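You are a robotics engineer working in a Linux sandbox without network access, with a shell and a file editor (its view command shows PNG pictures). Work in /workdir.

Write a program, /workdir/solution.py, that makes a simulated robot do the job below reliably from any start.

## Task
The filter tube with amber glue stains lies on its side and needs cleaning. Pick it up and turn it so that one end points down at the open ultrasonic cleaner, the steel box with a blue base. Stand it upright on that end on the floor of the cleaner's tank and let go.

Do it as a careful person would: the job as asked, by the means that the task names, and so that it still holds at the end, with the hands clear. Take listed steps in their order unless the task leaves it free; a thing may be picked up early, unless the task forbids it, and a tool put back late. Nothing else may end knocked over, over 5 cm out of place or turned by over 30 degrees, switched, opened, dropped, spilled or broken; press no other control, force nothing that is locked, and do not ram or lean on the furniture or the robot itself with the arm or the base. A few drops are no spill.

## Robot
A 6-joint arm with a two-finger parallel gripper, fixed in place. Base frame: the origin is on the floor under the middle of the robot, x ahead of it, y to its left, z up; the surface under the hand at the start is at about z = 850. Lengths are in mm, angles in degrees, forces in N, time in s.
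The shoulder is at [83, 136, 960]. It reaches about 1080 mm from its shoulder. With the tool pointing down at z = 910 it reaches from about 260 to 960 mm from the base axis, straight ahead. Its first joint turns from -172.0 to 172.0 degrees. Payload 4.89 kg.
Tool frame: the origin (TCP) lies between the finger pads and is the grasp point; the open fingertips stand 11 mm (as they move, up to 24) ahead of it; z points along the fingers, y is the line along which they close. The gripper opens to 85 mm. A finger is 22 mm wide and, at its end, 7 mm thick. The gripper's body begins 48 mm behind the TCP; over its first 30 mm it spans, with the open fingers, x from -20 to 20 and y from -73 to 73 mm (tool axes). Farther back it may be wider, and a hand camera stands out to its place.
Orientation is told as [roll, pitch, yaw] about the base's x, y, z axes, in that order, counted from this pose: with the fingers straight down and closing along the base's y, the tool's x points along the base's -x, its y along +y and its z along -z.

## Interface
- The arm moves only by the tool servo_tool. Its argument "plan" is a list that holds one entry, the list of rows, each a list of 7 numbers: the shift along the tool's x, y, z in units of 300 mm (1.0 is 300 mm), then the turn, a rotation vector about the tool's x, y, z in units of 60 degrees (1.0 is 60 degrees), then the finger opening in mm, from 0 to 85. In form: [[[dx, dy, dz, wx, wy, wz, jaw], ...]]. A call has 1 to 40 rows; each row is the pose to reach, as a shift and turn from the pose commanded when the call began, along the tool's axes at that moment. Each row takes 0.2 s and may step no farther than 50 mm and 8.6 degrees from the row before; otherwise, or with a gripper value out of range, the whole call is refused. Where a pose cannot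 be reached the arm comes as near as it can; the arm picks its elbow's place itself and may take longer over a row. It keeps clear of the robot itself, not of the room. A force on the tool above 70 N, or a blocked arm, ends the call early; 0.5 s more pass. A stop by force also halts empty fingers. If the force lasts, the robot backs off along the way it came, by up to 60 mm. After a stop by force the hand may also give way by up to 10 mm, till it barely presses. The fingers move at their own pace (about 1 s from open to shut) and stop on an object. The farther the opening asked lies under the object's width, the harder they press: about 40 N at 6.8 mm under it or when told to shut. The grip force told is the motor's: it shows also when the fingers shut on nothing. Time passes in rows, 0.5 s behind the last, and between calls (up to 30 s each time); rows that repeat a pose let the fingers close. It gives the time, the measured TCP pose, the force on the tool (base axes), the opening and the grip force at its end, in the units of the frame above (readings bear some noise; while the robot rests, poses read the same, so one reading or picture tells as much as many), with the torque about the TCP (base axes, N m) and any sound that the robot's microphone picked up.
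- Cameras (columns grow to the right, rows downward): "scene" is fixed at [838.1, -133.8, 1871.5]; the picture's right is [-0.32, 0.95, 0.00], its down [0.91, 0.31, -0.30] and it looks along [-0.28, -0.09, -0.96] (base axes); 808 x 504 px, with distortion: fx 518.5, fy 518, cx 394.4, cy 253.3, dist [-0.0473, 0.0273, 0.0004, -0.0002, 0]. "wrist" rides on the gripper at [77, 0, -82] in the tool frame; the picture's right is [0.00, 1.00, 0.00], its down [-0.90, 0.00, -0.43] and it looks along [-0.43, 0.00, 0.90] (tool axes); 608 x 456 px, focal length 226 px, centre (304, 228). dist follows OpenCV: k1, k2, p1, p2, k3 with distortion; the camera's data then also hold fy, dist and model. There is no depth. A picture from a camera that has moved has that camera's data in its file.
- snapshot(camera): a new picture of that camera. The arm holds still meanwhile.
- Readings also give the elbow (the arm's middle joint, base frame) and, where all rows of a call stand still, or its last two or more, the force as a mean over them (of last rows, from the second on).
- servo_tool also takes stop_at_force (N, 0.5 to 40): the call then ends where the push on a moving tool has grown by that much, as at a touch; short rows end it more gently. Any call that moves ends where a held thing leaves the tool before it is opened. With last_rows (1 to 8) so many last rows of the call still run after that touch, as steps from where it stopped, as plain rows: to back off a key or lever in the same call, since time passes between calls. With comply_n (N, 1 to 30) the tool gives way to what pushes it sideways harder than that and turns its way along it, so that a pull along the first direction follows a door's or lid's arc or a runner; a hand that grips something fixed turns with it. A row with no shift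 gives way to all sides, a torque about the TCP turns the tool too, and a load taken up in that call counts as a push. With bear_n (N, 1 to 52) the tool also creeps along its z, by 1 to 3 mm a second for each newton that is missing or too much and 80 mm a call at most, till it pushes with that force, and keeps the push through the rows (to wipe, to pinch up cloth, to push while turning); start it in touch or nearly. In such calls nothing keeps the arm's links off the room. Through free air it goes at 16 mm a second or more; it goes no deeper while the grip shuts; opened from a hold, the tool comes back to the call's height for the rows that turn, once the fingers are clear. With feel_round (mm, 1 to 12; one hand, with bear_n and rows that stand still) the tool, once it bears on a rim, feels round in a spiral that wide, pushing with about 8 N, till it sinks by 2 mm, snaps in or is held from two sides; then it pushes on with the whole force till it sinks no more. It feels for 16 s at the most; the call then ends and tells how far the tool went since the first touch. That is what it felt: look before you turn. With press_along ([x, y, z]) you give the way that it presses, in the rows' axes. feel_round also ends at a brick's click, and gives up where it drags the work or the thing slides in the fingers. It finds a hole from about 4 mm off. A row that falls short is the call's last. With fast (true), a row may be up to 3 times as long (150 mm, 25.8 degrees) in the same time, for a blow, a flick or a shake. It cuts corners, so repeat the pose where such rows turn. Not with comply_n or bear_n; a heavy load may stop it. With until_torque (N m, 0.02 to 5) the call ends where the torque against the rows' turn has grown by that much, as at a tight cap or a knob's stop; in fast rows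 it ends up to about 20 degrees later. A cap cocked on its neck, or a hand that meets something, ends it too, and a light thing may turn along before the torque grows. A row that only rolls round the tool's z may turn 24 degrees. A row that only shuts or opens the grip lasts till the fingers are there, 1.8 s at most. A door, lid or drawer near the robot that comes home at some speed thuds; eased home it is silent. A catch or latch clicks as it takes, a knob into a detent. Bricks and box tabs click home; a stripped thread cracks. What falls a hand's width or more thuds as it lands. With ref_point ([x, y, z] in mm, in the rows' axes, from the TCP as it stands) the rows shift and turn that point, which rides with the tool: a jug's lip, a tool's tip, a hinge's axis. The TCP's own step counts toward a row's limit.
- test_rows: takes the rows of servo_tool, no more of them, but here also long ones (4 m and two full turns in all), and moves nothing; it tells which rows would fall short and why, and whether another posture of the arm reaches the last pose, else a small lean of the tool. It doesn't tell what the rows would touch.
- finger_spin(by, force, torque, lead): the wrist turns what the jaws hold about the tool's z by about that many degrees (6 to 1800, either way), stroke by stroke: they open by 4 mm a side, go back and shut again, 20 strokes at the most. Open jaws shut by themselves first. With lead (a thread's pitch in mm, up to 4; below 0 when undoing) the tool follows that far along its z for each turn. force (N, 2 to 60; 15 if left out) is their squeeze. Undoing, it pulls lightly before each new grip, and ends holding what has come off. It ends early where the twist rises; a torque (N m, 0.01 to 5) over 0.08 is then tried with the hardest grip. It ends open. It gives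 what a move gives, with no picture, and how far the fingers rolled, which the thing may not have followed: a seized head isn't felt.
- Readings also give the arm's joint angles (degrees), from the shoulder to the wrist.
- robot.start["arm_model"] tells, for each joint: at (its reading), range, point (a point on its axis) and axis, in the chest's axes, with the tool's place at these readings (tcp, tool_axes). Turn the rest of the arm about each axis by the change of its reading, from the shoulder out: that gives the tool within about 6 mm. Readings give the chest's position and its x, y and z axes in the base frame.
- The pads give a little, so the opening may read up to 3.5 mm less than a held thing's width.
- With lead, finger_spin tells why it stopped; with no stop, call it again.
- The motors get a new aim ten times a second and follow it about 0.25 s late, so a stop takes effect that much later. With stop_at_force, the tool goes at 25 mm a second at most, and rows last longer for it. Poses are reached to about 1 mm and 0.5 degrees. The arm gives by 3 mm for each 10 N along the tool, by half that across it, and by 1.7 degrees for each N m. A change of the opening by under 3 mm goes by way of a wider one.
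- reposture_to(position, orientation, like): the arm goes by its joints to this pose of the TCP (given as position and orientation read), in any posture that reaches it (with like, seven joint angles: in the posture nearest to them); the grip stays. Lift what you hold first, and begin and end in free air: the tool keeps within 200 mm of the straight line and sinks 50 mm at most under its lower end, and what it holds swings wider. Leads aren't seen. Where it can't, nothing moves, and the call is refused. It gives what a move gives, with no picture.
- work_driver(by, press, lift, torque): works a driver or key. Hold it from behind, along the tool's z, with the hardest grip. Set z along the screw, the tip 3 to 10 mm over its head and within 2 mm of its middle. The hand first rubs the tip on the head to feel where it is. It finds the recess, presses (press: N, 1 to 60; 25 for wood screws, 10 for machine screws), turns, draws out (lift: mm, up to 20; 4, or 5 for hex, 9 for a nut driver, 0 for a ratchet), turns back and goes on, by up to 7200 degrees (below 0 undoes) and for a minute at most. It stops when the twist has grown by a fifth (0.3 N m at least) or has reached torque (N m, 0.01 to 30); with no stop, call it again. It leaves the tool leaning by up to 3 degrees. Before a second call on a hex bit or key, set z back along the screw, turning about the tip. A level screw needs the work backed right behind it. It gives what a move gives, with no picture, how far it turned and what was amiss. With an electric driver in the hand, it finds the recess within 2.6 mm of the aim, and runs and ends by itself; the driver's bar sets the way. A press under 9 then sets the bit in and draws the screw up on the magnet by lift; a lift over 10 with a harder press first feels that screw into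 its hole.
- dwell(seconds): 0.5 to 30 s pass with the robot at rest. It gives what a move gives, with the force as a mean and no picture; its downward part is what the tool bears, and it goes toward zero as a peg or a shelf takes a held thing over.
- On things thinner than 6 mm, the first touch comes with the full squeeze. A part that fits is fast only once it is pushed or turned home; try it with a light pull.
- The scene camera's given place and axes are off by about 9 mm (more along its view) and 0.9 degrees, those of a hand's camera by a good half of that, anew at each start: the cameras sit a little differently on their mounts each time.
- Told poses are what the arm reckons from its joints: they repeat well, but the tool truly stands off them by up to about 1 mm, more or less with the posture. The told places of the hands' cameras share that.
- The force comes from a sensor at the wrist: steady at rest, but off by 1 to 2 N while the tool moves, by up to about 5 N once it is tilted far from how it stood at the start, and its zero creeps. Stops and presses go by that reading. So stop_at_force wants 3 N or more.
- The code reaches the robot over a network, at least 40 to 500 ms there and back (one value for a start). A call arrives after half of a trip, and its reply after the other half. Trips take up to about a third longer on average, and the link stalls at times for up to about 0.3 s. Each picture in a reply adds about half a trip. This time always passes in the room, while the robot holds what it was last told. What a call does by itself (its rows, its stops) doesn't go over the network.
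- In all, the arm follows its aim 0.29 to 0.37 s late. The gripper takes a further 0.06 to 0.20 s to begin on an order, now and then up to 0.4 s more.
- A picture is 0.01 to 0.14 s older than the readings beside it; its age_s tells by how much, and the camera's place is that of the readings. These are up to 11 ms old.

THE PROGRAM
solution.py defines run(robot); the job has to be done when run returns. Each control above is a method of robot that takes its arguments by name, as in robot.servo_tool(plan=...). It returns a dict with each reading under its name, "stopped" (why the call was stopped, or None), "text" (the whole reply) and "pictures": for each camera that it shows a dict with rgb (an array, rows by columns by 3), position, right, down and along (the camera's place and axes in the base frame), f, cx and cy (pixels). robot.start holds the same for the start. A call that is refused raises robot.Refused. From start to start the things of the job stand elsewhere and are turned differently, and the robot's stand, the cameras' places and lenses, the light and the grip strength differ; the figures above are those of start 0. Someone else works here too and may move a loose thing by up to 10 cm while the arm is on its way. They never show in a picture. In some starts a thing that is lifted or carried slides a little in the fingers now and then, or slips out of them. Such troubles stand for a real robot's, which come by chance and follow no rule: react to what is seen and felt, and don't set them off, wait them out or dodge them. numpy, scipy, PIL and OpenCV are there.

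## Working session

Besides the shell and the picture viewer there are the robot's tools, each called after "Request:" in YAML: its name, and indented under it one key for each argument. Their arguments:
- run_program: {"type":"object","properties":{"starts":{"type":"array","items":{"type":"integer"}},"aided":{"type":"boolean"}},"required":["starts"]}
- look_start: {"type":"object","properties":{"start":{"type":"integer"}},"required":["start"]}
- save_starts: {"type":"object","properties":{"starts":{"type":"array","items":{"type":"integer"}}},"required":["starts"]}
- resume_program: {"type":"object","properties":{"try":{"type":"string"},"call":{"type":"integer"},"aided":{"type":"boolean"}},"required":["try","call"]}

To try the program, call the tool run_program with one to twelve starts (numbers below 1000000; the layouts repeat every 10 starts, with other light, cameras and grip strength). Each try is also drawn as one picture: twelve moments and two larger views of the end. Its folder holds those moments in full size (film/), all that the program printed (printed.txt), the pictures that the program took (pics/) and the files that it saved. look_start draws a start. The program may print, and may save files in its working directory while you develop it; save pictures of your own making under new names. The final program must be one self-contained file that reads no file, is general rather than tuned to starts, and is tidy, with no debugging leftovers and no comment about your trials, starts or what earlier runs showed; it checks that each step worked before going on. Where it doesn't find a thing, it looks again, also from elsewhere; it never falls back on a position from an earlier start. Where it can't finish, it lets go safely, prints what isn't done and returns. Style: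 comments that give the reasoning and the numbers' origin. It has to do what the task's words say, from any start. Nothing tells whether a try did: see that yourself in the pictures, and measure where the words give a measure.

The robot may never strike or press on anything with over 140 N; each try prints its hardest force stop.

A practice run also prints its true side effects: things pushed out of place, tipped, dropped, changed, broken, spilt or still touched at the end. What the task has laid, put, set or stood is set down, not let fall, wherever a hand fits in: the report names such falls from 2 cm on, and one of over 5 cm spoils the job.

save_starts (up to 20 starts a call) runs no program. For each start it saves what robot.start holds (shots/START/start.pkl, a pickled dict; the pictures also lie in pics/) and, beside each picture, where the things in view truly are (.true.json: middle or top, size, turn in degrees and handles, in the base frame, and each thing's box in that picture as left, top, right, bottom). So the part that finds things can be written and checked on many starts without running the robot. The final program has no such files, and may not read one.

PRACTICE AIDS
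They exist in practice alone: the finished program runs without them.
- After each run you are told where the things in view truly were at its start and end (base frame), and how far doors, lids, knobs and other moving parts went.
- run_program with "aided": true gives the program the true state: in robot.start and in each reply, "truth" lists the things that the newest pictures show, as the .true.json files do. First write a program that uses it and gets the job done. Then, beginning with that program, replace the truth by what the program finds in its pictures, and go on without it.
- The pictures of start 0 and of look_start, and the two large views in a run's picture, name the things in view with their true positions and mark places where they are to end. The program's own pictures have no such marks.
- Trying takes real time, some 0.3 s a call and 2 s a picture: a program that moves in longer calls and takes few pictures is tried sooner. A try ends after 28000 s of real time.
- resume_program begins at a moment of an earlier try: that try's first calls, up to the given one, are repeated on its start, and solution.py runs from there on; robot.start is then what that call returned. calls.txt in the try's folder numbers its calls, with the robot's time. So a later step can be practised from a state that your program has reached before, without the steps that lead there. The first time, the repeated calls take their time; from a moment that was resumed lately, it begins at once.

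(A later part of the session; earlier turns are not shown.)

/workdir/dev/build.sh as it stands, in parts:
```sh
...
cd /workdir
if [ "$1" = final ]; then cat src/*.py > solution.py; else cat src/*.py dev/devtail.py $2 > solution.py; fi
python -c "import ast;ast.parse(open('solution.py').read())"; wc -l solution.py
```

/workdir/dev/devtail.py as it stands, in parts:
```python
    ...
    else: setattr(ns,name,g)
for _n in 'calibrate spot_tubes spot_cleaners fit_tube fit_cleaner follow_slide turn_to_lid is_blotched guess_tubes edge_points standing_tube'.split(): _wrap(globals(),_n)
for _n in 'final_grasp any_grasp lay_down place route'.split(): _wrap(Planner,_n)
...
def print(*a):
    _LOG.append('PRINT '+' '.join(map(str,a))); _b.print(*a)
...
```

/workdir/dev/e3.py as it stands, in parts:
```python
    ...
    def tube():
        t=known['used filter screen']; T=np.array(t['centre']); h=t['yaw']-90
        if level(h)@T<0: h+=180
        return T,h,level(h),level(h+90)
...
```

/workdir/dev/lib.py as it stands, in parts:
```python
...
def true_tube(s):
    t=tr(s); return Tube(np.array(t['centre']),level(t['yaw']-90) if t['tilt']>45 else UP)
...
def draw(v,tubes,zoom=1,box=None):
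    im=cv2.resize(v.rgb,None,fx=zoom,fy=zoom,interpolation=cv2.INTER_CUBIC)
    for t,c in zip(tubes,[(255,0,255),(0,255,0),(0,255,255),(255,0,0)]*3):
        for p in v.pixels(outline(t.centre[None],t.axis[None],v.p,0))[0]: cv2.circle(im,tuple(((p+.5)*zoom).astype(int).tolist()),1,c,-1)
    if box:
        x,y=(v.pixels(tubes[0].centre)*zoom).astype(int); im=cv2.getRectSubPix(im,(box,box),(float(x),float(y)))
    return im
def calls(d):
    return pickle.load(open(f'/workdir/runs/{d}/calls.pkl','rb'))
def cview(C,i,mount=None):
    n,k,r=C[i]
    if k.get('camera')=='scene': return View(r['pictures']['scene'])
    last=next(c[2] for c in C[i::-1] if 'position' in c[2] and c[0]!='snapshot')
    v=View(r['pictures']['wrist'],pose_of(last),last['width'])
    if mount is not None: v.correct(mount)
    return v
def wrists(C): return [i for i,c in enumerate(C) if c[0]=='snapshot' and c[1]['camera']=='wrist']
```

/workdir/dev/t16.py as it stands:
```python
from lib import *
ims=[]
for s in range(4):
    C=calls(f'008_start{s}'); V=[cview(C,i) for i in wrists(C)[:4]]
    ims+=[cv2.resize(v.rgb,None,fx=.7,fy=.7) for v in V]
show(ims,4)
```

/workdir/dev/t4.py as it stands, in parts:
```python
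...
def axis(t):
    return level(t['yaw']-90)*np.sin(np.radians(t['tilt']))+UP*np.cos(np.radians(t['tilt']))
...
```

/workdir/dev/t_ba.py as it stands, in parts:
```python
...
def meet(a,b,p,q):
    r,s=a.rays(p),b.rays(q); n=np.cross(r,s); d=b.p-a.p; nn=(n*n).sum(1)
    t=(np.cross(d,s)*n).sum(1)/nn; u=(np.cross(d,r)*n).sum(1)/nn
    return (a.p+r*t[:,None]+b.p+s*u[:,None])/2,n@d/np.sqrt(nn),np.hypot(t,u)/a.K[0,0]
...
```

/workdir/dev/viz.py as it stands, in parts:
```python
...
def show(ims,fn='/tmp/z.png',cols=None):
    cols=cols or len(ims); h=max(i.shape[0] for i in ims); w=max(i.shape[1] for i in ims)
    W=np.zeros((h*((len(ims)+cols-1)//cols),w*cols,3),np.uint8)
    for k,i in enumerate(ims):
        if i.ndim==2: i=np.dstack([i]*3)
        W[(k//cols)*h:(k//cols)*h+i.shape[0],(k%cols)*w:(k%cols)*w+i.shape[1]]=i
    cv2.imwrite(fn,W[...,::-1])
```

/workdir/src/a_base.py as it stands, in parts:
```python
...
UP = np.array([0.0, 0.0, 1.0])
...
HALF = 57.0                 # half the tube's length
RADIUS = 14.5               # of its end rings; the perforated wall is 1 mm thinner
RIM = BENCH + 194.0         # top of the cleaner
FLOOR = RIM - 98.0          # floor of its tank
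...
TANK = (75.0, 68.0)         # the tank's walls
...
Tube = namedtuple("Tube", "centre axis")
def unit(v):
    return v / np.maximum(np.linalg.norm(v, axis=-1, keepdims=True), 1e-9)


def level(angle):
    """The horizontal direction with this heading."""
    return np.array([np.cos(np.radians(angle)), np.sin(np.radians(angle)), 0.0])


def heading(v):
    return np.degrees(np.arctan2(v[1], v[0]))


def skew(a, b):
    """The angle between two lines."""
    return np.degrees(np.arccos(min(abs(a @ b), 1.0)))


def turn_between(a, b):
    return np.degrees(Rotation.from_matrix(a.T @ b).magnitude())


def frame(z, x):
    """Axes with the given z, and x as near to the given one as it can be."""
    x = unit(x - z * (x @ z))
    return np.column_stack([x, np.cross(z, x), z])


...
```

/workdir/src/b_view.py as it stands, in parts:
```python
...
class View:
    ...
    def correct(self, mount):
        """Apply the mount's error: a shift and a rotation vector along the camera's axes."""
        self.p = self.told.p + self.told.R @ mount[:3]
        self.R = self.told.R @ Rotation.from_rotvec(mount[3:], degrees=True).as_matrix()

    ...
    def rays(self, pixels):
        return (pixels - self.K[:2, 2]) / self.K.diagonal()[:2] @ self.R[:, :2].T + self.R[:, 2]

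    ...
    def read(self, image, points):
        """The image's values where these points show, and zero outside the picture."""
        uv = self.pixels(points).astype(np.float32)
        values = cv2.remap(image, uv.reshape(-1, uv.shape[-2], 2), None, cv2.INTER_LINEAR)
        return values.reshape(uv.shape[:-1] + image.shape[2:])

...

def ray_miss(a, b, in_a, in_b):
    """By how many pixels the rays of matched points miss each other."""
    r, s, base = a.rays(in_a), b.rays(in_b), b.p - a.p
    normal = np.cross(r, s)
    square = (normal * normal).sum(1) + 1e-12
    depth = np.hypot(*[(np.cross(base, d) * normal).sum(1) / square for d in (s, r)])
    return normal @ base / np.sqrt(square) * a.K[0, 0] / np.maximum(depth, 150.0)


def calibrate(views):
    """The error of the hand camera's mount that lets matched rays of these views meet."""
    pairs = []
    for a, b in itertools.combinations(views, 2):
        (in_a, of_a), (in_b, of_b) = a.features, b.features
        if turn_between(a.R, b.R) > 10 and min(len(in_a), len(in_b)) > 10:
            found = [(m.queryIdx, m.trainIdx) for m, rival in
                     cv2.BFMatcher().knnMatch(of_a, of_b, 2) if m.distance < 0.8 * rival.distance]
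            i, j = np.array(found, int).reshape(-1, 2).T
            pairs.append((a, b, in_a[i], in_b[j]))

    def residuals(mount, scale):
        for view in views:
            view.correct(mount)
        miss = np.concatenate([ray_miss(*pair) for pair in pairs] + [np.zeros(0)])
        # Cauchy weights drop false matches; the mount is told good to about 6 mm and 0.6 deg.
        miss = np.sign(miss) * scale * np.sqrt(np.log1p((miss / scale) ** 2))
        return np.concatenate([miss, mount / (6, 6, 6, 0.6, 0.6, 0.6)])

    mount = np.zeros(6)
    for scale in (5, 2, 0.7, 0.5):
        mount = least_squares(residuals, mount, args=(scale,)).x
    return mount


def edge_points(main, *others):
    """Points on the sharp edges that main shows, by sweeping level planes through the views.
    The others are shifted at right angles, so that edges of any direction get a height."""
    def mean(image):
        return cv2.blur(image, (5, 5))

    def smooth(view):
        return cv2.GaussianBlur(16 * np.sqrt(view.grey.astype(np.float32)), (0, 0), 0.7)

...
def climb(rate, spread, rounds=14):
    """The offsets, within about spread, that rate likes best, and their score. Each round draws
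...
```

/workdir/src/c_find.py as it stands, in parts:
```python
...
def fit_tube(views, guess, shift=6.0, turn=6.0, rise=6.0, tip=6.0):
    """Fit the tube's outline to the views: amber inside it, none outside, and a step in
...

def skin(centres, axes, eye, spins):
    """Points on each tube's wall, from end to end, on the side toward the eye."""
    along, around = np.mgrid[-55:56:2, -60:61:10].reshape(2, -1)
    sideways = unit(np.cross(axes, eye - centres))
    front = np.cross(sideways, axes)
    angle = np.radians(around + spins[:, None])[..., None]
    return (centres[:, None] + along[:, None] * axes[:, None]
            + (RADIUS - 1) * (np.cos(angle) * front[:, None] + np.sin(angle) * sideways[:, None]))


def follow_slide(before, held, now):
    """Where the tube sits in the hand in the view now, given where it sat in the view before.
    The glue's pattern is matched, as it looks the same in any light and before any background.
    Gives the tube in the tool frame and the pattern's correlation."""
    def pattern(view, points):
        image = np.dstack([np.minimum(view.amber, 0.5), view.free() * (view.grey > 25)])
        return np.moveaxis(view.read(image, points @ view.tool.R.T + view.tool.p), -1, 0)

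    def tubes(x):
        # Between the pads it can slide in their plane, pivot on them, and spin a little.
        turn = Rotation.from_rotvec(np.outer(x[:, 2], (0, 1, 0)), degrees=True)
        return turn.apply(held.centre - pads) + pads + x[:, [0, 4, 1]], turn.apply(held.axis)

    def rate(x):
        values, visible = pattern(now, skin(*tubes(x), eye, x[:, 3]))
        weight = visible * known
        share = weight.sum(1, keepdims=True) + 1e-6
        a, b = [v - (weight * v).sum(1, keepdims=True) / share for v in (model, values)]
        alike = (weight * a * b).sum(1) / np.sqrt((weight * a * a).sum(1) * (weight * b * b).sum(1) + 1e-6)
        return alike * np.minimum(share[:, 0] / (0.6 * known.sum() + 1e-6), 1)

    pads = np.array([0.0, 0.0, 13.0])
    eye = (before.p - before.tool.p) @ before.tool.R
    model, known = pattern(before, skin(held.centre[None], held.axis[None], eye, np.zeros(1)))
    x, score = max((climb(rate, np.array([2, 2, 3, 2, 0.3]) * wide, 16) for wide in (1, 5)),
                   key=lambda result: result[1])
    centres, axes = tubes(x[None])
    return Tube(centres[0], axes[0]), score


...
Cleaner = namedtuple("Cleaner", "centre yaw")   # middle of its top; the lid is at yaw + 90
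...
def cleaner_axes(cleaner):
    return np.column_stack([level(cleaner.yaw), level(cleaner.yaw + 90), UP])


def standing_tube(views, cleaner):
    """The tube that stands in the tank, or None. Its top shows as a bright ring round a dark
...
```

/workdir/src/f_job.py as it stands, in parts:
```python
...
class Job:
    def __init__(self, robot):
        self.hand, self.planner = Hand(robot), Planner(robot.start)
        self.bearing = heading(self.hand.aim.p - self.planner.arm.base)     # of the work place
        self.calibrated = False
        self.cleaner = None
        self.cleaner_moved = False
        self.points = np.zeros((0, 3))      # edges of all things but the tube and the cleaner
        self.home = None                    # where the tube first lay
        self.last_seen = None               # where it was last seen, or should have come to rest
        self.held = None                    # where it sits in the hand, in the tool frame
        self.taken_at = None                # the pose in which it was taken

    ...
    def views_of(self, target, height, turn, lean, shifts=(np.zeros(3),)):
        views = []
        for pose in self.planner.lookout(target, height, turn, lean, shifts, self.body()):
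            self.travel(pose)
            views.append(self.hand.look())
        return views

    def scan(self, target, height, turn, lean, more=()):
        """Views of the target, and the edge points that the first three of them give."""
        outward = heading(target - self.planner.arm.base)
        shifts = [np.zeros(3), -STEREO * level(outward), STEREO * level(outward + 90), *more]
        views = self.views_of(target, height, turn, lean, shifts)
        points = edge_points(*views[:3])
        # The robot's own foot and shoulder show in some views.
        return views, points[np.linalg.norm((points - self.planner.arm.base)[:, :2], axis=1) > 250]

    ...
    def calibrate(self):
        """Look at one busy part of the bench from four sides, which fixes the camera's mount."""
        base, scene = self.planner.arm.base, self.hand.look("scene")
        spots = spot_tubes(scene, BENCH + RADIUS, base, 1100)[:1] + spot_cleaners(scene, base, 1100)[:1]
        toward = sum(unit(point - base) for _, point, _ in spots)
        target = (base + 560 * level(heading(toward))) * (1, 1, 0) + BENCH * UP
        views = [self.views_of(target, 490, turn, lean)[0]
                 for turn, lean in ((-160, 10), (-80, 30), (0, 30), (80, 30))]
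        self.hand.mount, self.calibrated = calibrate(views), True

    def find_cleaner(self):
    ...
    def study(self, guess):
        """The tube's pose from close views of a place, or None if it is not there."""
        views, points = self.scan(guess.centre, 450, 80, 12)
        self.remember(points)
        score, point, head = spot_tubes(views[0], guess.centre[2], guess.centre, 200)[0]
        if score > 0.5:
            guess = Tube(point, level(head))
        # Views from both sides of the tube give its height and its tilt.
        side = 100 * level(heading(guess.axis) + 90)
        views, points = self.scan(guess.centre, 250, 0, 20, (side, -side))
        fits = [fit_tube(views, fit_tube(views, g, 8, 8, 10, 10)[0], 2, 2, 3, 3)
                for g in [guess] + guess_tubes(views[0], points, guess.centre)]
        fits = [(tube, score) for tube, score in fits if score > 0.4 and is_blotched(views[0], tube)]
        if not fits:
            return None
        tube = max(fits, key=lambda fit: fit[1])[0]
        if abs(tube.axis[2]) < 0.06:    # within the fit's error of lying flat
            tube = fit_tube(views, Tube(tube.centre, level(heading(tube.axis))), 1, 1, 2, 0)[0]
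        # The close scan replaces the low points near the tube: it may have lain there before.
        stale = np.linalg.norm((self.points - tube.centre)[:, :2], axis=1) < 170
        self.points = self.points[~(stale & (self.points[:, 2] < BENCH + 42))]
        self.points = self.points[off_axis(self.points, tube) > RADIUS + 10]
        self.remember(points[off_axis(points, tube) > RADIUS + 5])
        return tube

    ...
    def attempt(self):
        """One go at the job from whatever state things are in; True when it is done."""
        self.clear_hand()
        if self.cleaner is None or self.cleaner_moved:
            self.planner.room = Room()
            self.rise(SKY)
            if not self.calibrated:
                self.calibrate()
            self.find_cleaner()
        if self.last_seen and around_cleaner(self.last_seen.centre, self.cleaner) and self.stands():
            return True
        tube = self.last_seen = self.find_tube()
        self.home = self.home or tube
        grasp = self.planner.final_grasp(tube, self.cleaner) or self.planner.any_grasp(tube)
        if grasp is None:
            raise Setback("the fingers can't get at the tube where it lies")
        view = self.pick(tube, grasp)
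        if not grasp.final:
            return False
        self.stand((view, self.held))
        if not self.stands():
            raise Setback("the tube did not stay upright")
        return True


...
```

View /tmp/z.png

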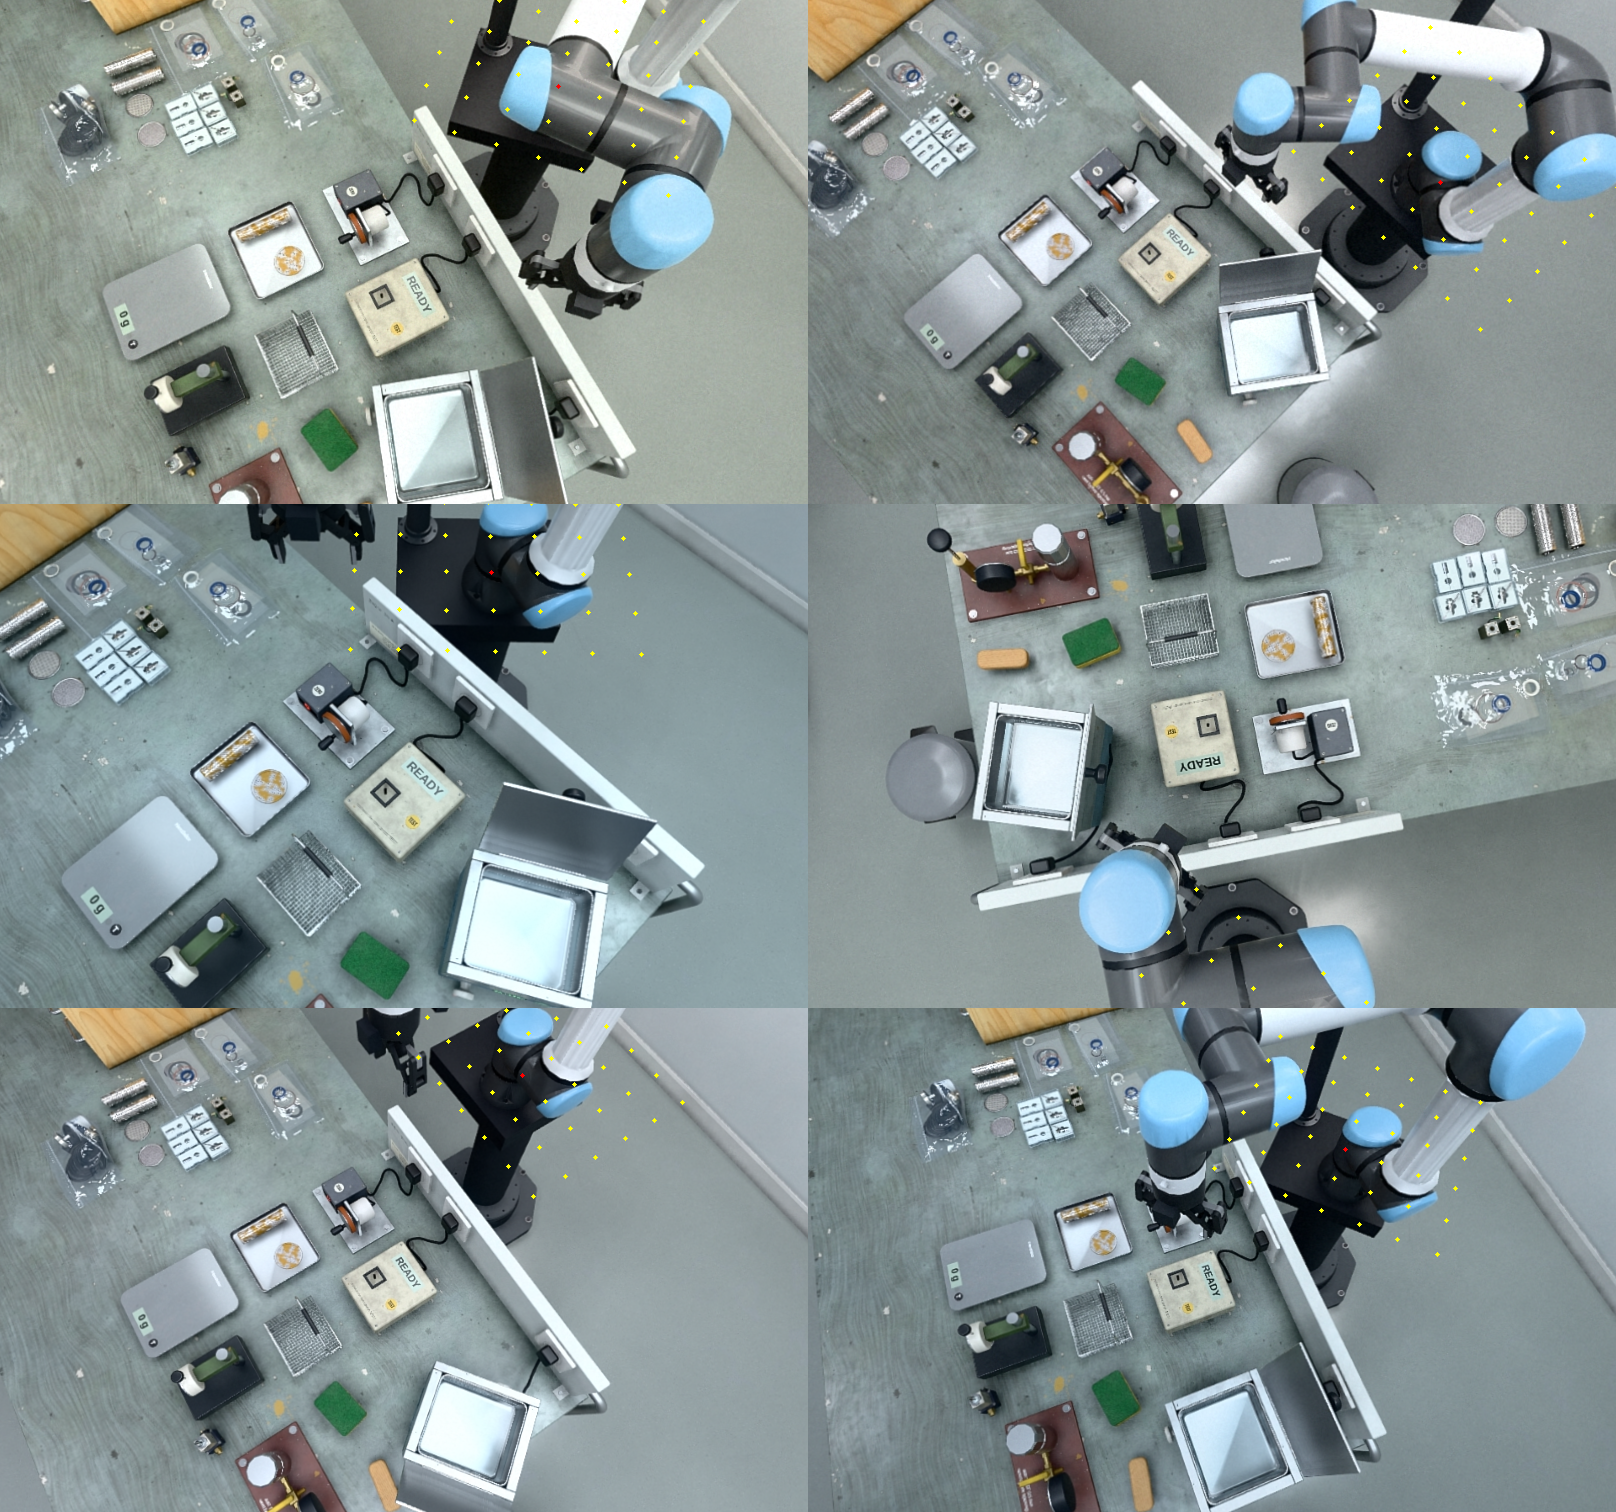

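```bash
cd /workdir/dev && sed -n 20,34p viz.py && sed -i 's/show(ims,4)/show(ims,cols=4)/' t16.py && python t16.py
```

```text
            if x%(2*grid)==0: cv2.putText(im,str(x),(u+1,12),0,.4,(255,0,255));cv2.putText(ov,str(x),(u+1,12),0,.4,(255,0,255))
        for y in range(int(np.ceil(yr[0]/grid)*grid),int(yr[1]),grid):
            u=int((y-yr[0])*s); cv2.line(ov,(0,u),(im.shape[1],u),(255,0,0) if y%(5*grid)==0 else (255,255,0),1)
            if y%(2*grid)==0: cv2.putText(im,str(y),(1,u-1),0,.4,(255,0,255));cv2.putText(ov,str(y),(1,u-1),0,.4,(255,0,255))
        im=cv2.addWeighted(im,.6,ov,.4,0)
    return im
def show(ims,fn='/tmp/z.png',cols=None):
    cols=cols or len(ims); h=max(i.shape[0] for i in ims); w=max(i.shape[1] for i in ims)
    W=np.zeros((h*((len(ims)+cols-1)//cols),w*cols,3),np.uint8)
    for k,i in enumerate(ims):
        if i.ndim==2: i=np.dstack([i]*3)
        W[(k//cols)*h:(k//cols)*h+i.shape[0],(k%cols)*w:(k%cols)*w+i.shape[1]]=i
    cv2.imwrite(fn,W[...,::-1])
```

View /tmp/z.png

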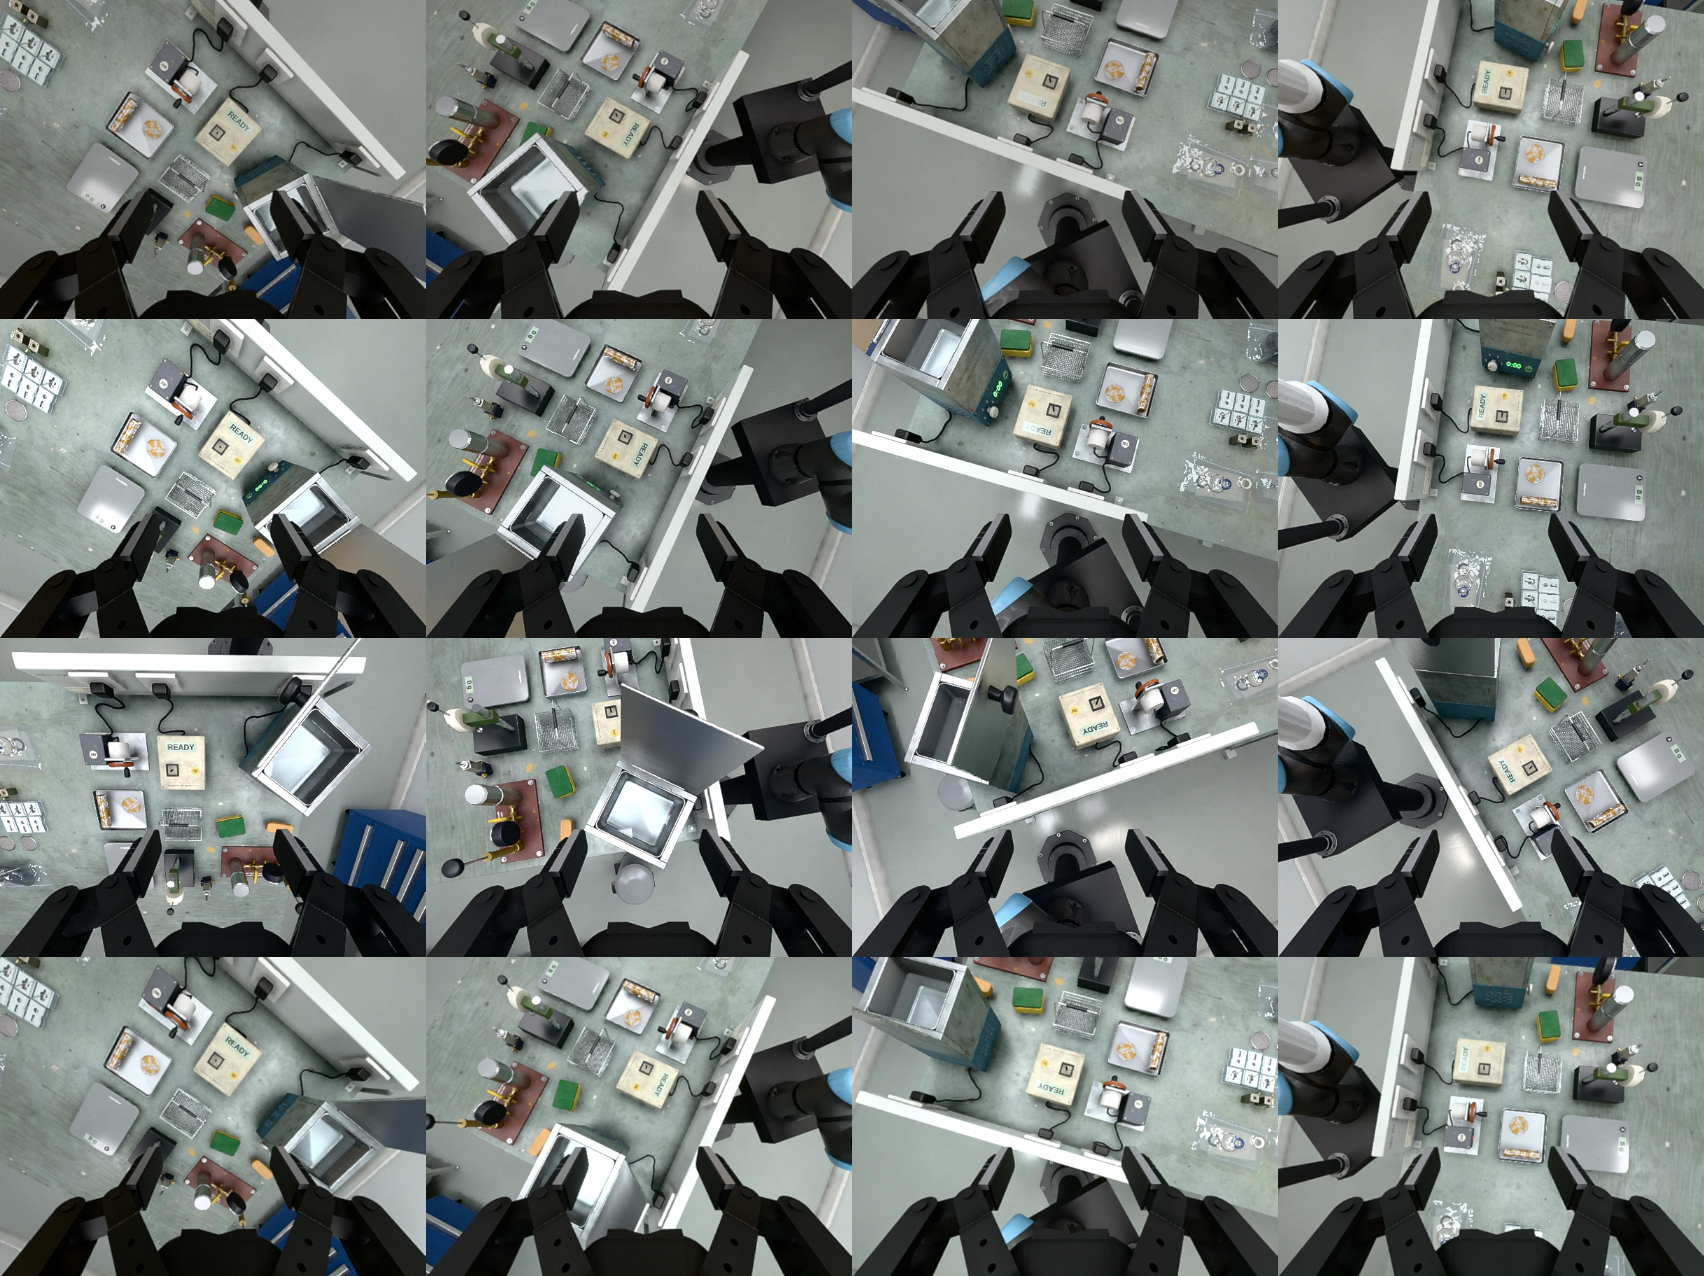

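```bash
cd /workdir/dev && cat > t16.py <<'EOF'
from lib import *
def pairs_of(views):
    pairs=[]
    for a, b in itertools.combinations(views, 2):
        (in_a, of_a), (in_b, of_b) = a.features, b.features
        if turn_between(a.R, b.R) > 10 and min(len(in_a), len(in_b)) > 10:
            found = [(m.queryIdx, m.trainIdx) for m, rival in
                     cv2.BFMatcher().knnMatch(of_a, of_b, 2) if m.distance < 0.8 * rival.distance]
            i, j = np.array(found, int).reshape(-1, 2).T
            pairs.append((a, b, in_a[i], in_b[j]))
    return pairs
def miss2(a,b,ia,ib):
    r,s,base=a.rays(ia),b.rays(ib),unit(b.p-a.p)
    n1,n2=np.cross(base,r),np.cross(base,s)
    return (n1*s).sum(1)/np.sqrt((n1*n1).sum(1)+(n2*n2).sum(1))*a.K[0,0]
def cal2(views):
    P=pairs_of(views)
    def res(m,scale):
        for v in views: v.correct(m)
        miss=np.concatenate([miss2(*p) for p in P])
        return np.r_[np.sign(miss)*scale*np.sqrt(np.log1p((miss/scale)**2)),m/(6,6,6,.6,.6,.6)]
    m=np.zeros(6)
    for sc in (5,2,.7,.5): r=least_squares(res,m,args=(sc,)); m=r.x
    miss=np.concatenate([miss2(*p) for p in P])
    return m,len(miss),(abs(miss)<.6).sum(),np.sqrt(np.diag(np.linalg.inv(r.jac.T@r.jac)))*.3
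for s in range(4):
    C=calls(f'008_start{s}'); V=[cview(C,i) for i in wrists(C)[:15]]
    bad=np.array([16.4,-109,-9,0,0,0])
    for v in V[:4]: v.correct(bad)
    print(s,'eyes with the bad mount',np.array([v.p for v in V[:4]]).std(0),'told',np.array([v.told.p for v in V[:4]]).std(0))
    print('  4 ',*cal2(V[:4])); print('  +c',*cal2(V[:5]));print('  15',*cal2(V))
EOF
python t16.py
```

```text
0 eyes with the bad mount [39.69 62.82 19.33] told [ 93.81 129.66  17.2 ]
  4  [ 2.65  3.84  0.55  0.12  0.15 -0.03] 1062 195 [0.28 0.55 1.57 0.03 0.01 0.09]
  +c [1.51 1.99 3.98 0.07 0.16 0.3 ] 1529 305 [0.14 0.25 0.7  0.02 0.01 0.03]
  15 [ 0.91  0.51  2.44 -0.08  0.19  0.41] 9419 1784 [0.06 0.08 0.17 0.01 0.01 0.  ]
1 eyes with the bad mount [41.56 60.98 19.59] told [ 97.74 125.95  17.25]
  4  [-0.46 -3.28 -2.14 -0.11 -0.13  0.12] 943 261 [0.26 0.5  1.53 0.02 0.01 0.08]
  +c [-0.27 -2.53 -4.29 -0.1  -0.12  0.03] 1371 377 [0.13 0.19 0.67 0.02 0.01 0.03]
  15 [-0.58 -2.93 -4.27 -0.14 -0.11  0.09] 7104 1606 [0.07 0.09 0.25 0.01 0.01 0.01]
2 eyes with the bad mount [38.52 63.58 19.56] told [ 89.1  132.9   17.37]
  4  [-1.81 -1.65 -0.05 -0.72  0.11 -0.06] 938 177 [0.31 0.53 1.54 0.02 0.01 0.1 ]
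  +c [-2.45 -1.96  0.14 -0.75  0.12  0.12] 1444 281 [0.14 0.2  0.51 0.02 0.01 0.05]
  15 [-3.14 -2.27 -0.09 -0.8   0.14  0.21] 7717 1537 [0.06 0.07 0.22 0.01 0.   0.01]
3 eyes with the bad mount [40.71 61.6  19.46] told [ 96.99 126.49  17.09]
  4  [-0.19 -0.76 -1.57  0.41 -0.24  0.15] 1061 253 [0.25 0.55 1.54 0.02 0.01 0.08]
  +c [-0.72  0.58 -4.44  0.43 -0.25  0.39] 1593 361 [0.13 0.25 0.79 0.02 0.01 0.03]
  15 [-1.18  0.37 -5.37  0.42 -0.24  0.44] 9856 2243 [0.05 0.06 0.2  0.01 0.   0.01]
```

```bash
cd /workdir/dev && sed -i '/^for s in range(4):/,$d' t16.py && cat > t17.py <<'EOF'
from t16 import *
for s in range(4):
    C=calls(f'008_start{s}'); I=wrists(C)[:15]; V=[cview(C,i) for i in I]
    tt=true_tube(C[I[14]][2])
    for name,sel in (('4',range(4)),('4+main',[0,1,2,3,4,7,10]),('4+main+side',[0,1,2,3,4,7,10,13,14]),('15',range(15))):
        t=time.time(); m,n,k,sd=cal2([V[i] for i in sel]); t=time.time()-t
        for v in V: v.correct(m)
        f,sc=fit_tube(V[10:15],tt,3,3,3,3)
        print(s,name.ljust(12),m,n,k,'%.1fs'%t,'tube err',f.centre-tt.centre,'%.1f %.2f'%(skew(f.axis,tt.axis),sc))
    P=pairs_of(V[:4]); ms=abs(np.concatenate([miss2(*p) for p in P])); print('   hist',np.histogram(ms,[0,.3,.6,1,2,4,10,1000])[0], [len(p[2]) for p in P])
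    print('   age',[C[i][2]['pictures']['wrist'].get('age_s') for i in I[:6]])
EOF
python t17.py
```

```text
0 4            [2.22 2.78 0.92 0.04 0.1  0.32] 601 168 0.5s tube err [-0.53 -1.28  2.37] 1.5 0.66
0 4+main       [ 1.65  1.2   2.19 -0.03  0.14  0.36] 1736 485 0.9s tube err [ 0.3  -0.88  1.74] 1.4 0.66
0 4+main+side  [ 1.06  0.34  2.34 -0.11  0.18  0.4 ] 3031 743 1.2s tube err [ 0.59 -0.98 -0.58] 4.8 0.66
0 15           [ 1.01  0.52  2.04 -0.09  0.18  0.41] 7100 1666 2.7s tube err [ 0.59 -0.98 -0.19] 4.7 0.67
   hist [112  56  18  20  34  49 312] [106, 132, 97, 97, 100, 69]
   age [0.136, 0.11, 0.123, 0.137, 0.134, 0.118]
1 4            [-0.5  -3.46 -1.28 -0.09 -0.12  0.12] 583 226 0.4s tube err [ 0.51  1.14 -1.34] 1.1 0.70
1 4+main       [-0.51 -2.26 -5.3  -0.08 -0.11  0.08] 1643 453 0.6s tube err [0.41 1.02 2.84] 1.1 0.70
1 4+main+side  [-0.44 -2.62 -4.59 -0.12 -0.12  0.09] 2688 707 0.9s tube err [0.29 1.07 2.21] 1.1 0.70
1 15           [-0.55 -2.92 -4.35 -0.14 -0.11  0.09] 5806 1550 2.0s tube err [0.27 1.09 2.01] 1.2 0.70
   hist [190  35  11  17  18  32 280] [83, 132, 98, 76, 114, 80]
   age [0.019, 0.04, 0.019, 0.019, 0.038, 0.045]
2 4            [-2.28 -1.46  0.04 -0.69  0.13  0.01] 492 157 0.3s tube err [-0.11 -1.21 -0.41] 1.1 0.80
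2 4+main       [-2.81 -1.92 -0.86 -0.76  0.13  0.2 ] 1543 429 1.3s tube err [ 0.37 -0.74  0.39] 1.3 0.80
2 4+main+side  [-3.07 -2.31 -0.94 -0.81  0.14  0.21] 2283 549 1.3s tube err [ 0.61 -0.73  0.5 ] 1.3 0.80
2 15           [-3.27 -2.46 -0.2  -0.82  0.15  0.21] 5801 1471 2.6s tube err [ 0.8  -0.77 -0.26] 1.2 0.80
   hist [116  44  15  13  10  33 261] [96, 90, 74, 73, 89, 70]
   age [0.095, 0.094, 0.102, 0.113, 0.103, 0.122]
3 4            [-0.2  -0.5  -1.91  0.42 -0.24  0.13] 716 248 0.4s tube err [ 0.06 -1.34 -5.87] 0.2 0.70
3 4+main       [-1.16  0.38 -5.13  0.41 -0.23  0.45] 2113 607 0.7s tube err [ 0.52 -1.58 -2.31] 0.5 0.70
3 4+main+side  [-1.19  0.16 -5.06  0.4  -0.23  0.45] 2985 801 1.0s tube err [ 0.66 -1.64 -2.42] 0.4 0.70
3 15           [-1.07  0.26 -5.26  0.41 -0.25  0.44] 8186 2219 2.4s tube err [ 0.6  -1.67 -2.22] 0.5 0.70
   hist [198  50  23  29  37  63 316] [116, 140, 128, 118, 123, 91]
   age [0.046, 0.041, 0.024, 0.028, 0.032, 0.047]
```

```bash
cd /workdir && python - <<'EOF'
def sub(fn, old, new):
    s=open(fn).read(); assert s.count(old)==1,(fn,old,s.count(old)); open(fn,'w').write(s.replace(old,new))
f='src/b_view.py'
s=open(f).read()
i=s.index('def ray_miss'); j=s.index('def edge_points')
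s=s[:i]+'''def ray_miss(a, b, in_a, in_b):
    """By how many pixels the rays of matched points miss each other (Sampson's distance)."""
    r, s, base = a.rays(in_a), b.rays(in_b), unit(b.p - a.p)
    spread = np.linalg.norm(np.hstack([np.cross(base, r), np.cross(base, s)]), axis=1)
    return (np.cross(base, r) * s).sum(1) / spread * a.K[0, 0]


@lru_cache
def matches(a, b):
    """The pixels, in each of two views, of the features that both show."""
    (in_a, of_a), (in_b, of_b) = a.features, b.features
    found = cv2.BFMatcher().knnMatch(of_a, of_b, 2) if min(len(in_a), len(in_b)) > 10 else []
    i, j = np.array([(m.queryIdx, m.trainIdx) for m, rival in found
                     if m.distance < 0.8 * rival.distance], int).reshape(-1, 2).T
    return in_a[i], in_b[j]


def calibrate(views):
    """The error of the hand camera's mount that lets matched rays of these views meet."""
    pairs = [(a, b, *matches(a, b)) for a, b in itertools.combinations(views, 2)
             if turn_between(a.R, b.R) > 10 and np.linalg.norm(a.p - b.p) > 40]
    spread = np.array([6, 6, 6, 0.6, 0.6, 0.6])     # how far the mount is told to be off

    def residuals(mount, scale):
        for view in views:
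            view.correct(mount)
        miss = np.concatenate([ray_miss(*pair) for pair in pairs] + [np.zeros(0)])
        # Cauchy weights, ever narrower, drop the false matches.
        miss = np.sign(miss) * scale * np.sqrt(np.log1p((miss / scale) ** 2))
        return np.concatenate([miss, mount / spread])

    mount = np.zeros(6)
    for scale in (4, 1.5, 0.5):
        mount = least_squares(residuals, mount, bounds=(-4 * spread, 4 * spread), args=(scale,)).x
    return mount


'''+s[j:]
open(f,'w').write(s)
sub('src/c_find.py','''def follow_slide(''','''def refine_tube(views, tube):
    """An outline tells height and tilt only to some mm and degrees. They come out better from
    the glue's pattern, which has to fall on the same spots of the wall from all views."""
    eye = np.mean([view.p for view in views], axis=0)
    toward = frame(tube.axis, eye - tube.centre)[:, 0]
    images = [np.minimum(view.amber, 0.5) for view in views]

    def tubes(x):
        return tube.centre + x[:, :1] * toward, unit(tube.axis + np.radians(x[:, 1:]) * toward)

    def rate(x):
        points = skin(*tubes(x), eye, np.zeros(len(x)), 30)
        values = np.array([view.read(image, points) for view, image in zip(views, images)])
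        return values.mean(0).var(1) / (values.var(2).mean(0) + 1e-6)

    centres, axes = tubes(climb(rate, (3, 4), 6)[0][None])
    return fit_tube(views, Tube(centres[0], axes[0]), 1, 1, 0, 0)[0]


def follow_slide(''')
sub('src/c_find.py','''def skin(centres, axes, eye, spins):
    """Points on each tube's wall, from end to end, on the side toward the eye."""
    along, around = np.mgrid[-55:56:2, -60:61:10].reshape(2, -1)''','''def skin(centres, axes, eye, spins, wide=60):
    """Points on each tube's wall, from end to end, up to wide degrees round from the eye."""
    along, around = np.mgrid[-55:56:2, -wide:wide + 1:10].reshape(2, -1)''')
EOF
cd dev && cat > t17.py <<'EOF'
from lib import *
for s in range(4):
    C=calls(f'008_start{s}'); I=wrists(C)[:15]; V=[cview(C,i) for i in I]
    tt=true_tube(C[I[14]][2])
    t=time.time(); m=calibrate([V[i] for i in [0,1,2,3,4,7,10,13,14]]); t=time.time()-t
    for v in V: v.correct(m)
    f,sc=fit_tube(V[10:15],tt,3,3,3,3)
    print(s,m,'%.1fs'%t,'tube err',f.centre-tt.centre,'%.1f e%.1f %.2f'%(skew(f.axis,tt.axis),np.degrees(f.axis[2]),sc))
    t=time.time();f=refine_tube(V[10:15],f);t=time.time()-t
    print('   refined %.1fs'%t,f.centre-tt.centre,'%.1f e%.1f'%(skew(f.axis,tt.axis),np.degrees(f.axis[2])))
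EOF
python t17.py
```

```text
0 [ 1.05  0.33  2.34 -0.11  0.18  0.4 ] 1.5s tube err [ 0.6  -0.96 -0.53] 4.8 e4.6 0.67
   refined 0.3s [ 0.98 -0.69 -0.23] 0.3 e-0.2
1 [-0.43 -2.62 -4.61 -0.12 -0.12  0.09] 1.2s tube err [0.26 1.04 2.17] 1.2 e0.2 0.70
   refined 0.3s [-0.02 -0.06  0.6 ] 2.3 e-2.2
2 [-3.05 -2.24 -0.95 -0.8   0.14  0.21] 1.5s tube err [ 0.57 -0.72  0.48] 1.3 e-1.2 0.80
   refined 0.3s [ 0.68 -0.68 -0.17] 0.6 e0.4
3 [-1.19  0.13 -5.    0.4  -0.23  0.45] 1.4s tube err [ 0.68 -1.64 -2.44] 0.4 e0.3 0.70
   refined 0.4s [ 0.77 -1.69 -2.46] 0.4 e-0.3
```

```bash
cd /workdir && python - <<'EOF'
def sub(fn, old, new):
    s=open(fn).read(); assert s.count(old)==1,(fn,old,s.count(old)); open(fn,'w').write(s.replace(old,new))
f='src/f_job.py'
sub(f,'''        self.calibrated = False
''','''        self.samples = []                   # the views on which the hand camera is calibrated
''')
sub(f,'''        points = edge_points(*views[:3])
''','''        # Near views improve the calibration; beyond nine views it no longer changes.
        if len(self.samples) < 9:
            self.samples += views[:1] + views[3:]
            self.hand.mount = calibrate(self.samples)
        for view in views:
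            view.correct(self.hand.mount)
        points = edge_points(*views[:3])
''')
sub(f,'''        views = [self.views_of(target, 490, turn, lean)[0]
                 for turn, lean in ((-160, 10), (-80, 30), (0, 30), (80, 30))]
        self.hand.mount, self.calibrated = calibrate(views), True
''','''        self.samples = [self.views_of(target, 490, turn, lean)[0]
                        for turn, lean in ((-160, 10), (-80, 30), (0, 30), (80, 30))]
        self.hand.mount = calibrate(self.samples)
''')
sub(f,'if not self.calibrated:','if not self.samples:')
sub(f,'''        tube = max(fits, key=lambda fit: fit[1])[0]
        if abs(tube.axis[2]) < 0.06:    # within the fit's error of lying flat
            tube = fit_tube(views, Tube(tube.centre, level(heading(tube.axis))), 1, 1, 2, 0)[0]
''','''        tube = refine_tube(views, max(fits, key=lambda fit: fit[1])[0])
        if abs(tube.axis[2]) < 0.06:    # within the fit's error of lying flat
            tube = Tube(tube.centre, level(heading(tube.axis)))
''')
sub('dev/devtail.py',"edge_points standing_tube'","edge_points standing_tube refine_tube'")
EOF
grep -v 'route ->' runs/008_start3/log.txt | sed -n '48,140p' | cut -c1-210
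```

```text
  edge_points -> arr(6864, 3) [1.3s]
  guess_tubes -> (T[ 458.8 -547.6  857.3] h-41.0 e0.7, T[ 495.4 -499.   843.9] h-132.0 e9.9) [0.0s]
  fit_tube -> (T[ 455.3 -543.6  860.7] h135.0 e0.2, 0.70) [0.4s]
  fit_tube -> (T[ 455.3 -543.6  860.7] h135.0 e0.2, 0.70) [0.3s]
  fit_tube -> (T[ 455.3 -543.6  860.7] h-45.1 e-0.1, 0.71) [0.3s]
  fit_tube -> (T[ 455.3 -543.6  860.7] h-45.0 e-0.2, 0.70) [0.3s]
  fit_tube -> (T[ 465.6 -493.   847.7] h-135.2 e7.2, 0.31) [0.3s]
  fit_tube -> (T[ 465.8 -491.9  850.9] h-136.7 e17.7, 0.34) [0.3s]
  is_blotched -> True [0.0s]
  is_blotched -> True [0.0s]
  fit_tube -> (T[ 455.3 -543.6  860.7] h-45.0 e0.0, 0.70) [0.3s]
  study -> T[ 455.3 -543.6  860.7] h-45.0 e0.0 [5.7s]
  place -> (P[ 776.3  -40.1 1049. ] h46 l58 s-1, 7.21) [0.3s]
  place -> (P[ 776.3  -40.1 1045. ] h46 l58 s-1, 4.33) [0.3s]
  place -> (P[ 776.2  -40.2 1045. ] h46 l62 s-1, 3.75) [0.3s]
  place -> (P[ 776.2  -40.2 1049. ] h46 l62 s-1, 5.06) [0.3s]
  place -> (P[ 776.2  -40.3 1049. ] h46 l66 s-1, 3.80) [0.3s]
  final_grasp -> (P[ 487.8 -576.1  873.7] h135 l32 s1, T[32.1 -0.  35.4] h-0.0 e32.0, True) [1.6s]
37 t78.4 n29 [487.9, -576.4, 994.0] F[0.0, -0.9, -0.1] T[0.15, 0.08, 0.01] w85.1 q[-61, 58, 21, 48, 98, -14] 
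38 t80.2 n2 [487.8, -576.4, 994.0] F[0.1, -1.0, 0.0] T[0.16, 0.09, 0.01] w40.5 q[-61, 58, 21, 48, 98, -14] mean force: [0.14, -0.94, -0.2]
39 t84.5 n17 [488.4, -575.4, 913.9] F[-0.4, -0.8, 0.1] T[0.12, 0.03, -0.01] w40.5 q[-61, 57, 35, 62, 98, -14] 
40 snap wrist ([455.0, -542.0, 868.0], 45.0, 90)
  fit_tube -> (T[ 455.  -540.1  860.7] h-45.2 e0.0, 0.81) [0.1s]
  free_side -> 1 [0.0s]
41 t86.0 n2 [489.1, -570.6, 914.3] F[-0.1, -0.8, -0.2] T[0.14, 0.06, -0.02] w40.5 q[-61, 56, 37, 62, 98, -13] 
42 t89.2 n11 [489.2, -570.8, 886.1] F[0.2, -0.9, 0.4] T[0.11, 0.11, 0.02] w40.5 q[-61, 56, 40, 66, 98, -13] stopped in row 11: the force on the tool changed by as much as was asked; the commanded pose now lies 
43 t90.6 n3 [495.8, -565.4, 887.1] F[-0.5, -1.3, -0.5] T[0.18, 0.05, -0.05] w40.5 q[-60, 56, 40, 66, 98, -13] 
44 t93.0 n9 [495.8, -565.2, 879.0] F[0.3, -0.4, 0.8] T[0.07, 0.12, 0.06] w40.5 q[-60, 57, 41, 67, 98, -13] stopped in row 8: the force on the tool changed by as much as was asked; the commanded pose now lies on
45 t94.2 n2 [495.8, -564.9, 880.1] F[-0.2, -0.4, -0.1] T[0.09, 0.07, 0.03] w40.5 q[-60, 57, 41, 66, 98, -13] 
46 snap wrist ([458.0, -538.0, 868.0], 49.0, 90)
  fit_tube -> (T[ 462.  -539.9  860.7] h-41.5 e0.0, 0.85) [0.1s]
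47 t96.5 n2 [495.8, -565.0, 880.3] F[0.1, -1.3, 0.3] T[0.18, 0.15, 0.03] w28.4 q[-60, 57, 41, 66, 98, -13] mean force: [0.24, -0.88, 0.22]
48 snap wrist ([463.0, -533.0, 868.0], 45.0, 90)
  fit_tube -> (T[ 462.9 -530.7  860.7] h-45.5 e-0.0, 0.91) [0.1s]
49 t99.1 n7 [495.6, -564.5, 920.7] F[0.1, -0.9, -1.2] T[0.16, 0.1, 0.02] w28.4 q[-60, 56, 36, 61, 98, -13] 
50 t101.1 n6 [495.7, -564.3, 1020.2] F[0.0, -0.7, -1.3] T[0.14, 0.11, 0.01] w28.4 q[-60, 58, 16, 44, 98, -13] 
51 snap wrist ([463.0, -532.0, 1008.0], 45.0, 90)
  follow_slide -> (T[30.   1.3 42.2] h0.6 e32.2, 1.00) [0.5s]
  place -> (P[ 772.4  -45.6 1050.9] h46 l58 s-1, 8.40) [0.3s]
52 t108.2 n26 [773.8, -45.5, 1174.3] F[0.4, -1.2, 1.0] T[-0.15, 0.25, 0.24] w28.4 q[-31, 15, 89, 124, 34, -67] 
53 snap wrist ([782.0, -38.0, 1129.0], 147.0, 180)
  follow_slide -> (T[30.6  1.4 42.6] h0.6 e31.4, 0.90) [0.5s]
  fit_cleaner -> (C[ 789.7  -28.2 1044. ] 44.8, 0.40) [0.1s]
54 t114.4 n23 [773.4, -46.2, 1061.5] F[0.5, -1.5, 1.1] T[-0.11, 0.24, 0.28] w28.4 q[-31, 21, 99, 140, 34, -67] 
55 t117.4 n15 [773.4, -46.1, 1048.6] F[0.5, -1.4, 2.4] T[-0.13, 0.19, 0.24] w28.4 q[-31, 22, 100, 142, 34, -67] stopped in row 12: the force on the tool changed by as much as was asked; the commanded pose now l
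  feel_down -> True [0.0s]
56 t119.3 n2 [773.4, -46.0, 1048.6] F[0.8, -1.9, 1.8] T[-0.13, 0.29, 0.33] w52.8 q[-31, 22, 100, 141, 34, -67] mean force: [0.65, -1.59, 1.97]
57 t122.1 n10 [773.4, -46.1, 1093.4] F[0.3, -1.4, 1.1] T[-0.09, 0.2, 0.22] w52.8 q[-31, 19, 96, 135, 34, -67] 
58 t124.0 n5 [773.3, -45.4, 1173.5] F[0.0, -1.5, 1.0] T[-0.08, 0.17, 0.22] w52.8 q[-31, 15, 89, 124, 34, -67] 
59 t133.0 n40 [804.6, -0.7, 1264.2] F[-0.2, -0.5, 0.4] T[0.0, 0.01, 0.02] w52.8 q[-12, 21, 56, 101, 83, 159] 
60 t134.8 n5 [804.7, 1.3, 1188.4] F[0.2, -0.2, 1.1] T[-0.03, 0.1, 0.01] w52.8 q[-11, 20, 69, 113, 86, 171] 
61 snap wrist ([782.0, -38.0, 1003.0], 147.0, 180)
62 t137.3 n7 [693.5, -114.5, 1188.8] F[0.2, 0.4, 0.6] T[-0.09, 0.06, -0.02] w52.8 q[-26, 5, 86, 115, 80, 158] 
63 snap wrist ([782.0, -38.0, 1003.0], 147.0, 180)
  fit_tube -> (T[ 783.4  -39.3 1003. ] h0.0 e90.0, 0.37) [0.2s]
  standing_tube -> None [0.2s]
PRINT Setback: the tube did not stay upright.
64 t139.7 n2 [693.6, -114.3, 1188.8] F[0.4, 0.6, 1.0] T[-0.12, 0.12, -0.05] w85.1 q[-26, 5, 86, 115, 80, 158] mean force: [0.17, 0.42, 0.67]
65 t141.6 n5 [791.0, -26.5, 1195.7] F[-0.8, -0.9, 0.7] T[0.07, -0.07, 0.01] w85.1 q[-15, 24, 56, 93, 82, 147] 
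66 snap wrist ([782.0, -38.0, 1003.0], 147.0, 180)
67 t144.1 n7 [680.0, -142.1, 1196.0] F[0.0, 0.0, 0.6] T[-0.03, 0.05, 0.0] w85.1 q[-29, 10, 74, 95, 79, 133] 
68 snap wrist ([782.0, -38.0, 1003.0], 147.0, 180)
  fit_tube -> (T[ 782.7  -41.4 1003. ] h0.0 e90.0, 0.41) [0.2s]
  standing_tube -> T[ 782.7  -41.4 1003. ] h0.0 e90.0 [0.2s]
PRINT Done: the tube stands upright on the floor of the cleaner's tank.
```

```bash
cd /workdir/dev && cat > t18.py <<'EOF'
from lib import *
C=calls('008_start3'); I=wrists(C)[:15]; V=[cview(C,i) for i in I]
m=calibrate([V[i] for i in [0,1,2,3,4,7,10,13,14]]); m0=np.array([-0.17,-1.02,-0.59,0.41,-0.24,0.13])
cl=Cleaner(np.array([788.,-30,1044]),45)
tt=Tube(np.array([782.,-38,1003]),UP)
ims=[]
for idx in ((61,63),(66,68)):
  for mm in (m0,m):
    views=[cview(C,i,mm) for i in idx]
    reach = np.array(TANK) - RADIUS - 6
    x, y = np.mgrid[-reach[0]:reach[0], -reach[1]:reach[1]].reshape(2, -1)
    tops = cl.centre + np.column_stack([x, y, 0 * x + FLOOR + 2 * HALF - RIM]) @ cleaner_axes(cl).T
    circle = np.array([level(angle) for angle in range(0, 360, 20)])
    each=np.array([np.percentile(view.read(view.shade, tops[:, None] + 12 * circle)- view.read(view.shade, tops[:, None] + 6 * circle), 20, axis=1) for view in views])
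    print(idx,each.max(1),tops[each.argmax(1)],each.min(0).max(),standing_tube(views,cl))
  ims+=[draw(v,[tt],4,500) for v in views]
show(ims,cols=4)
EOF
python t18.py
```

```text
(61, 63) [0.86 1.25] [[ 784.46  -38.49 1060.  ]
 [ 781.64  -42.73 1060.  ]] 0.40141994 None
(61, 63) [0.86 1.3 ] [[ 782.34  -37.78 1060.  ]
 [ 780.93  -40.61 1060.  ]] 0.8591908 Tube(centre=array([ 782.34,  -37.78, 1003.  ]), axis=array([0., 0., 1.]))
(66, 68) [1.08 1.38] [[ 783.05  -38.49 1060.  ]
 [ 779.51  -43.44 1060.  ]] 0.89695734 Tube(centre=array([ 782.34,  -40.61, 1003.  ]), axis=array([0., 0., 1.]))
(66, 68) [1.09 1.39] [[ 781.64  -38.49 1060.  ]
 [ 780.93  -40.61 1060.  ]] 1.0888389 Tube(centre=array([ 781.64,  -38.49, 1003.  ]), axis=array([0., 0., 1.]))
```

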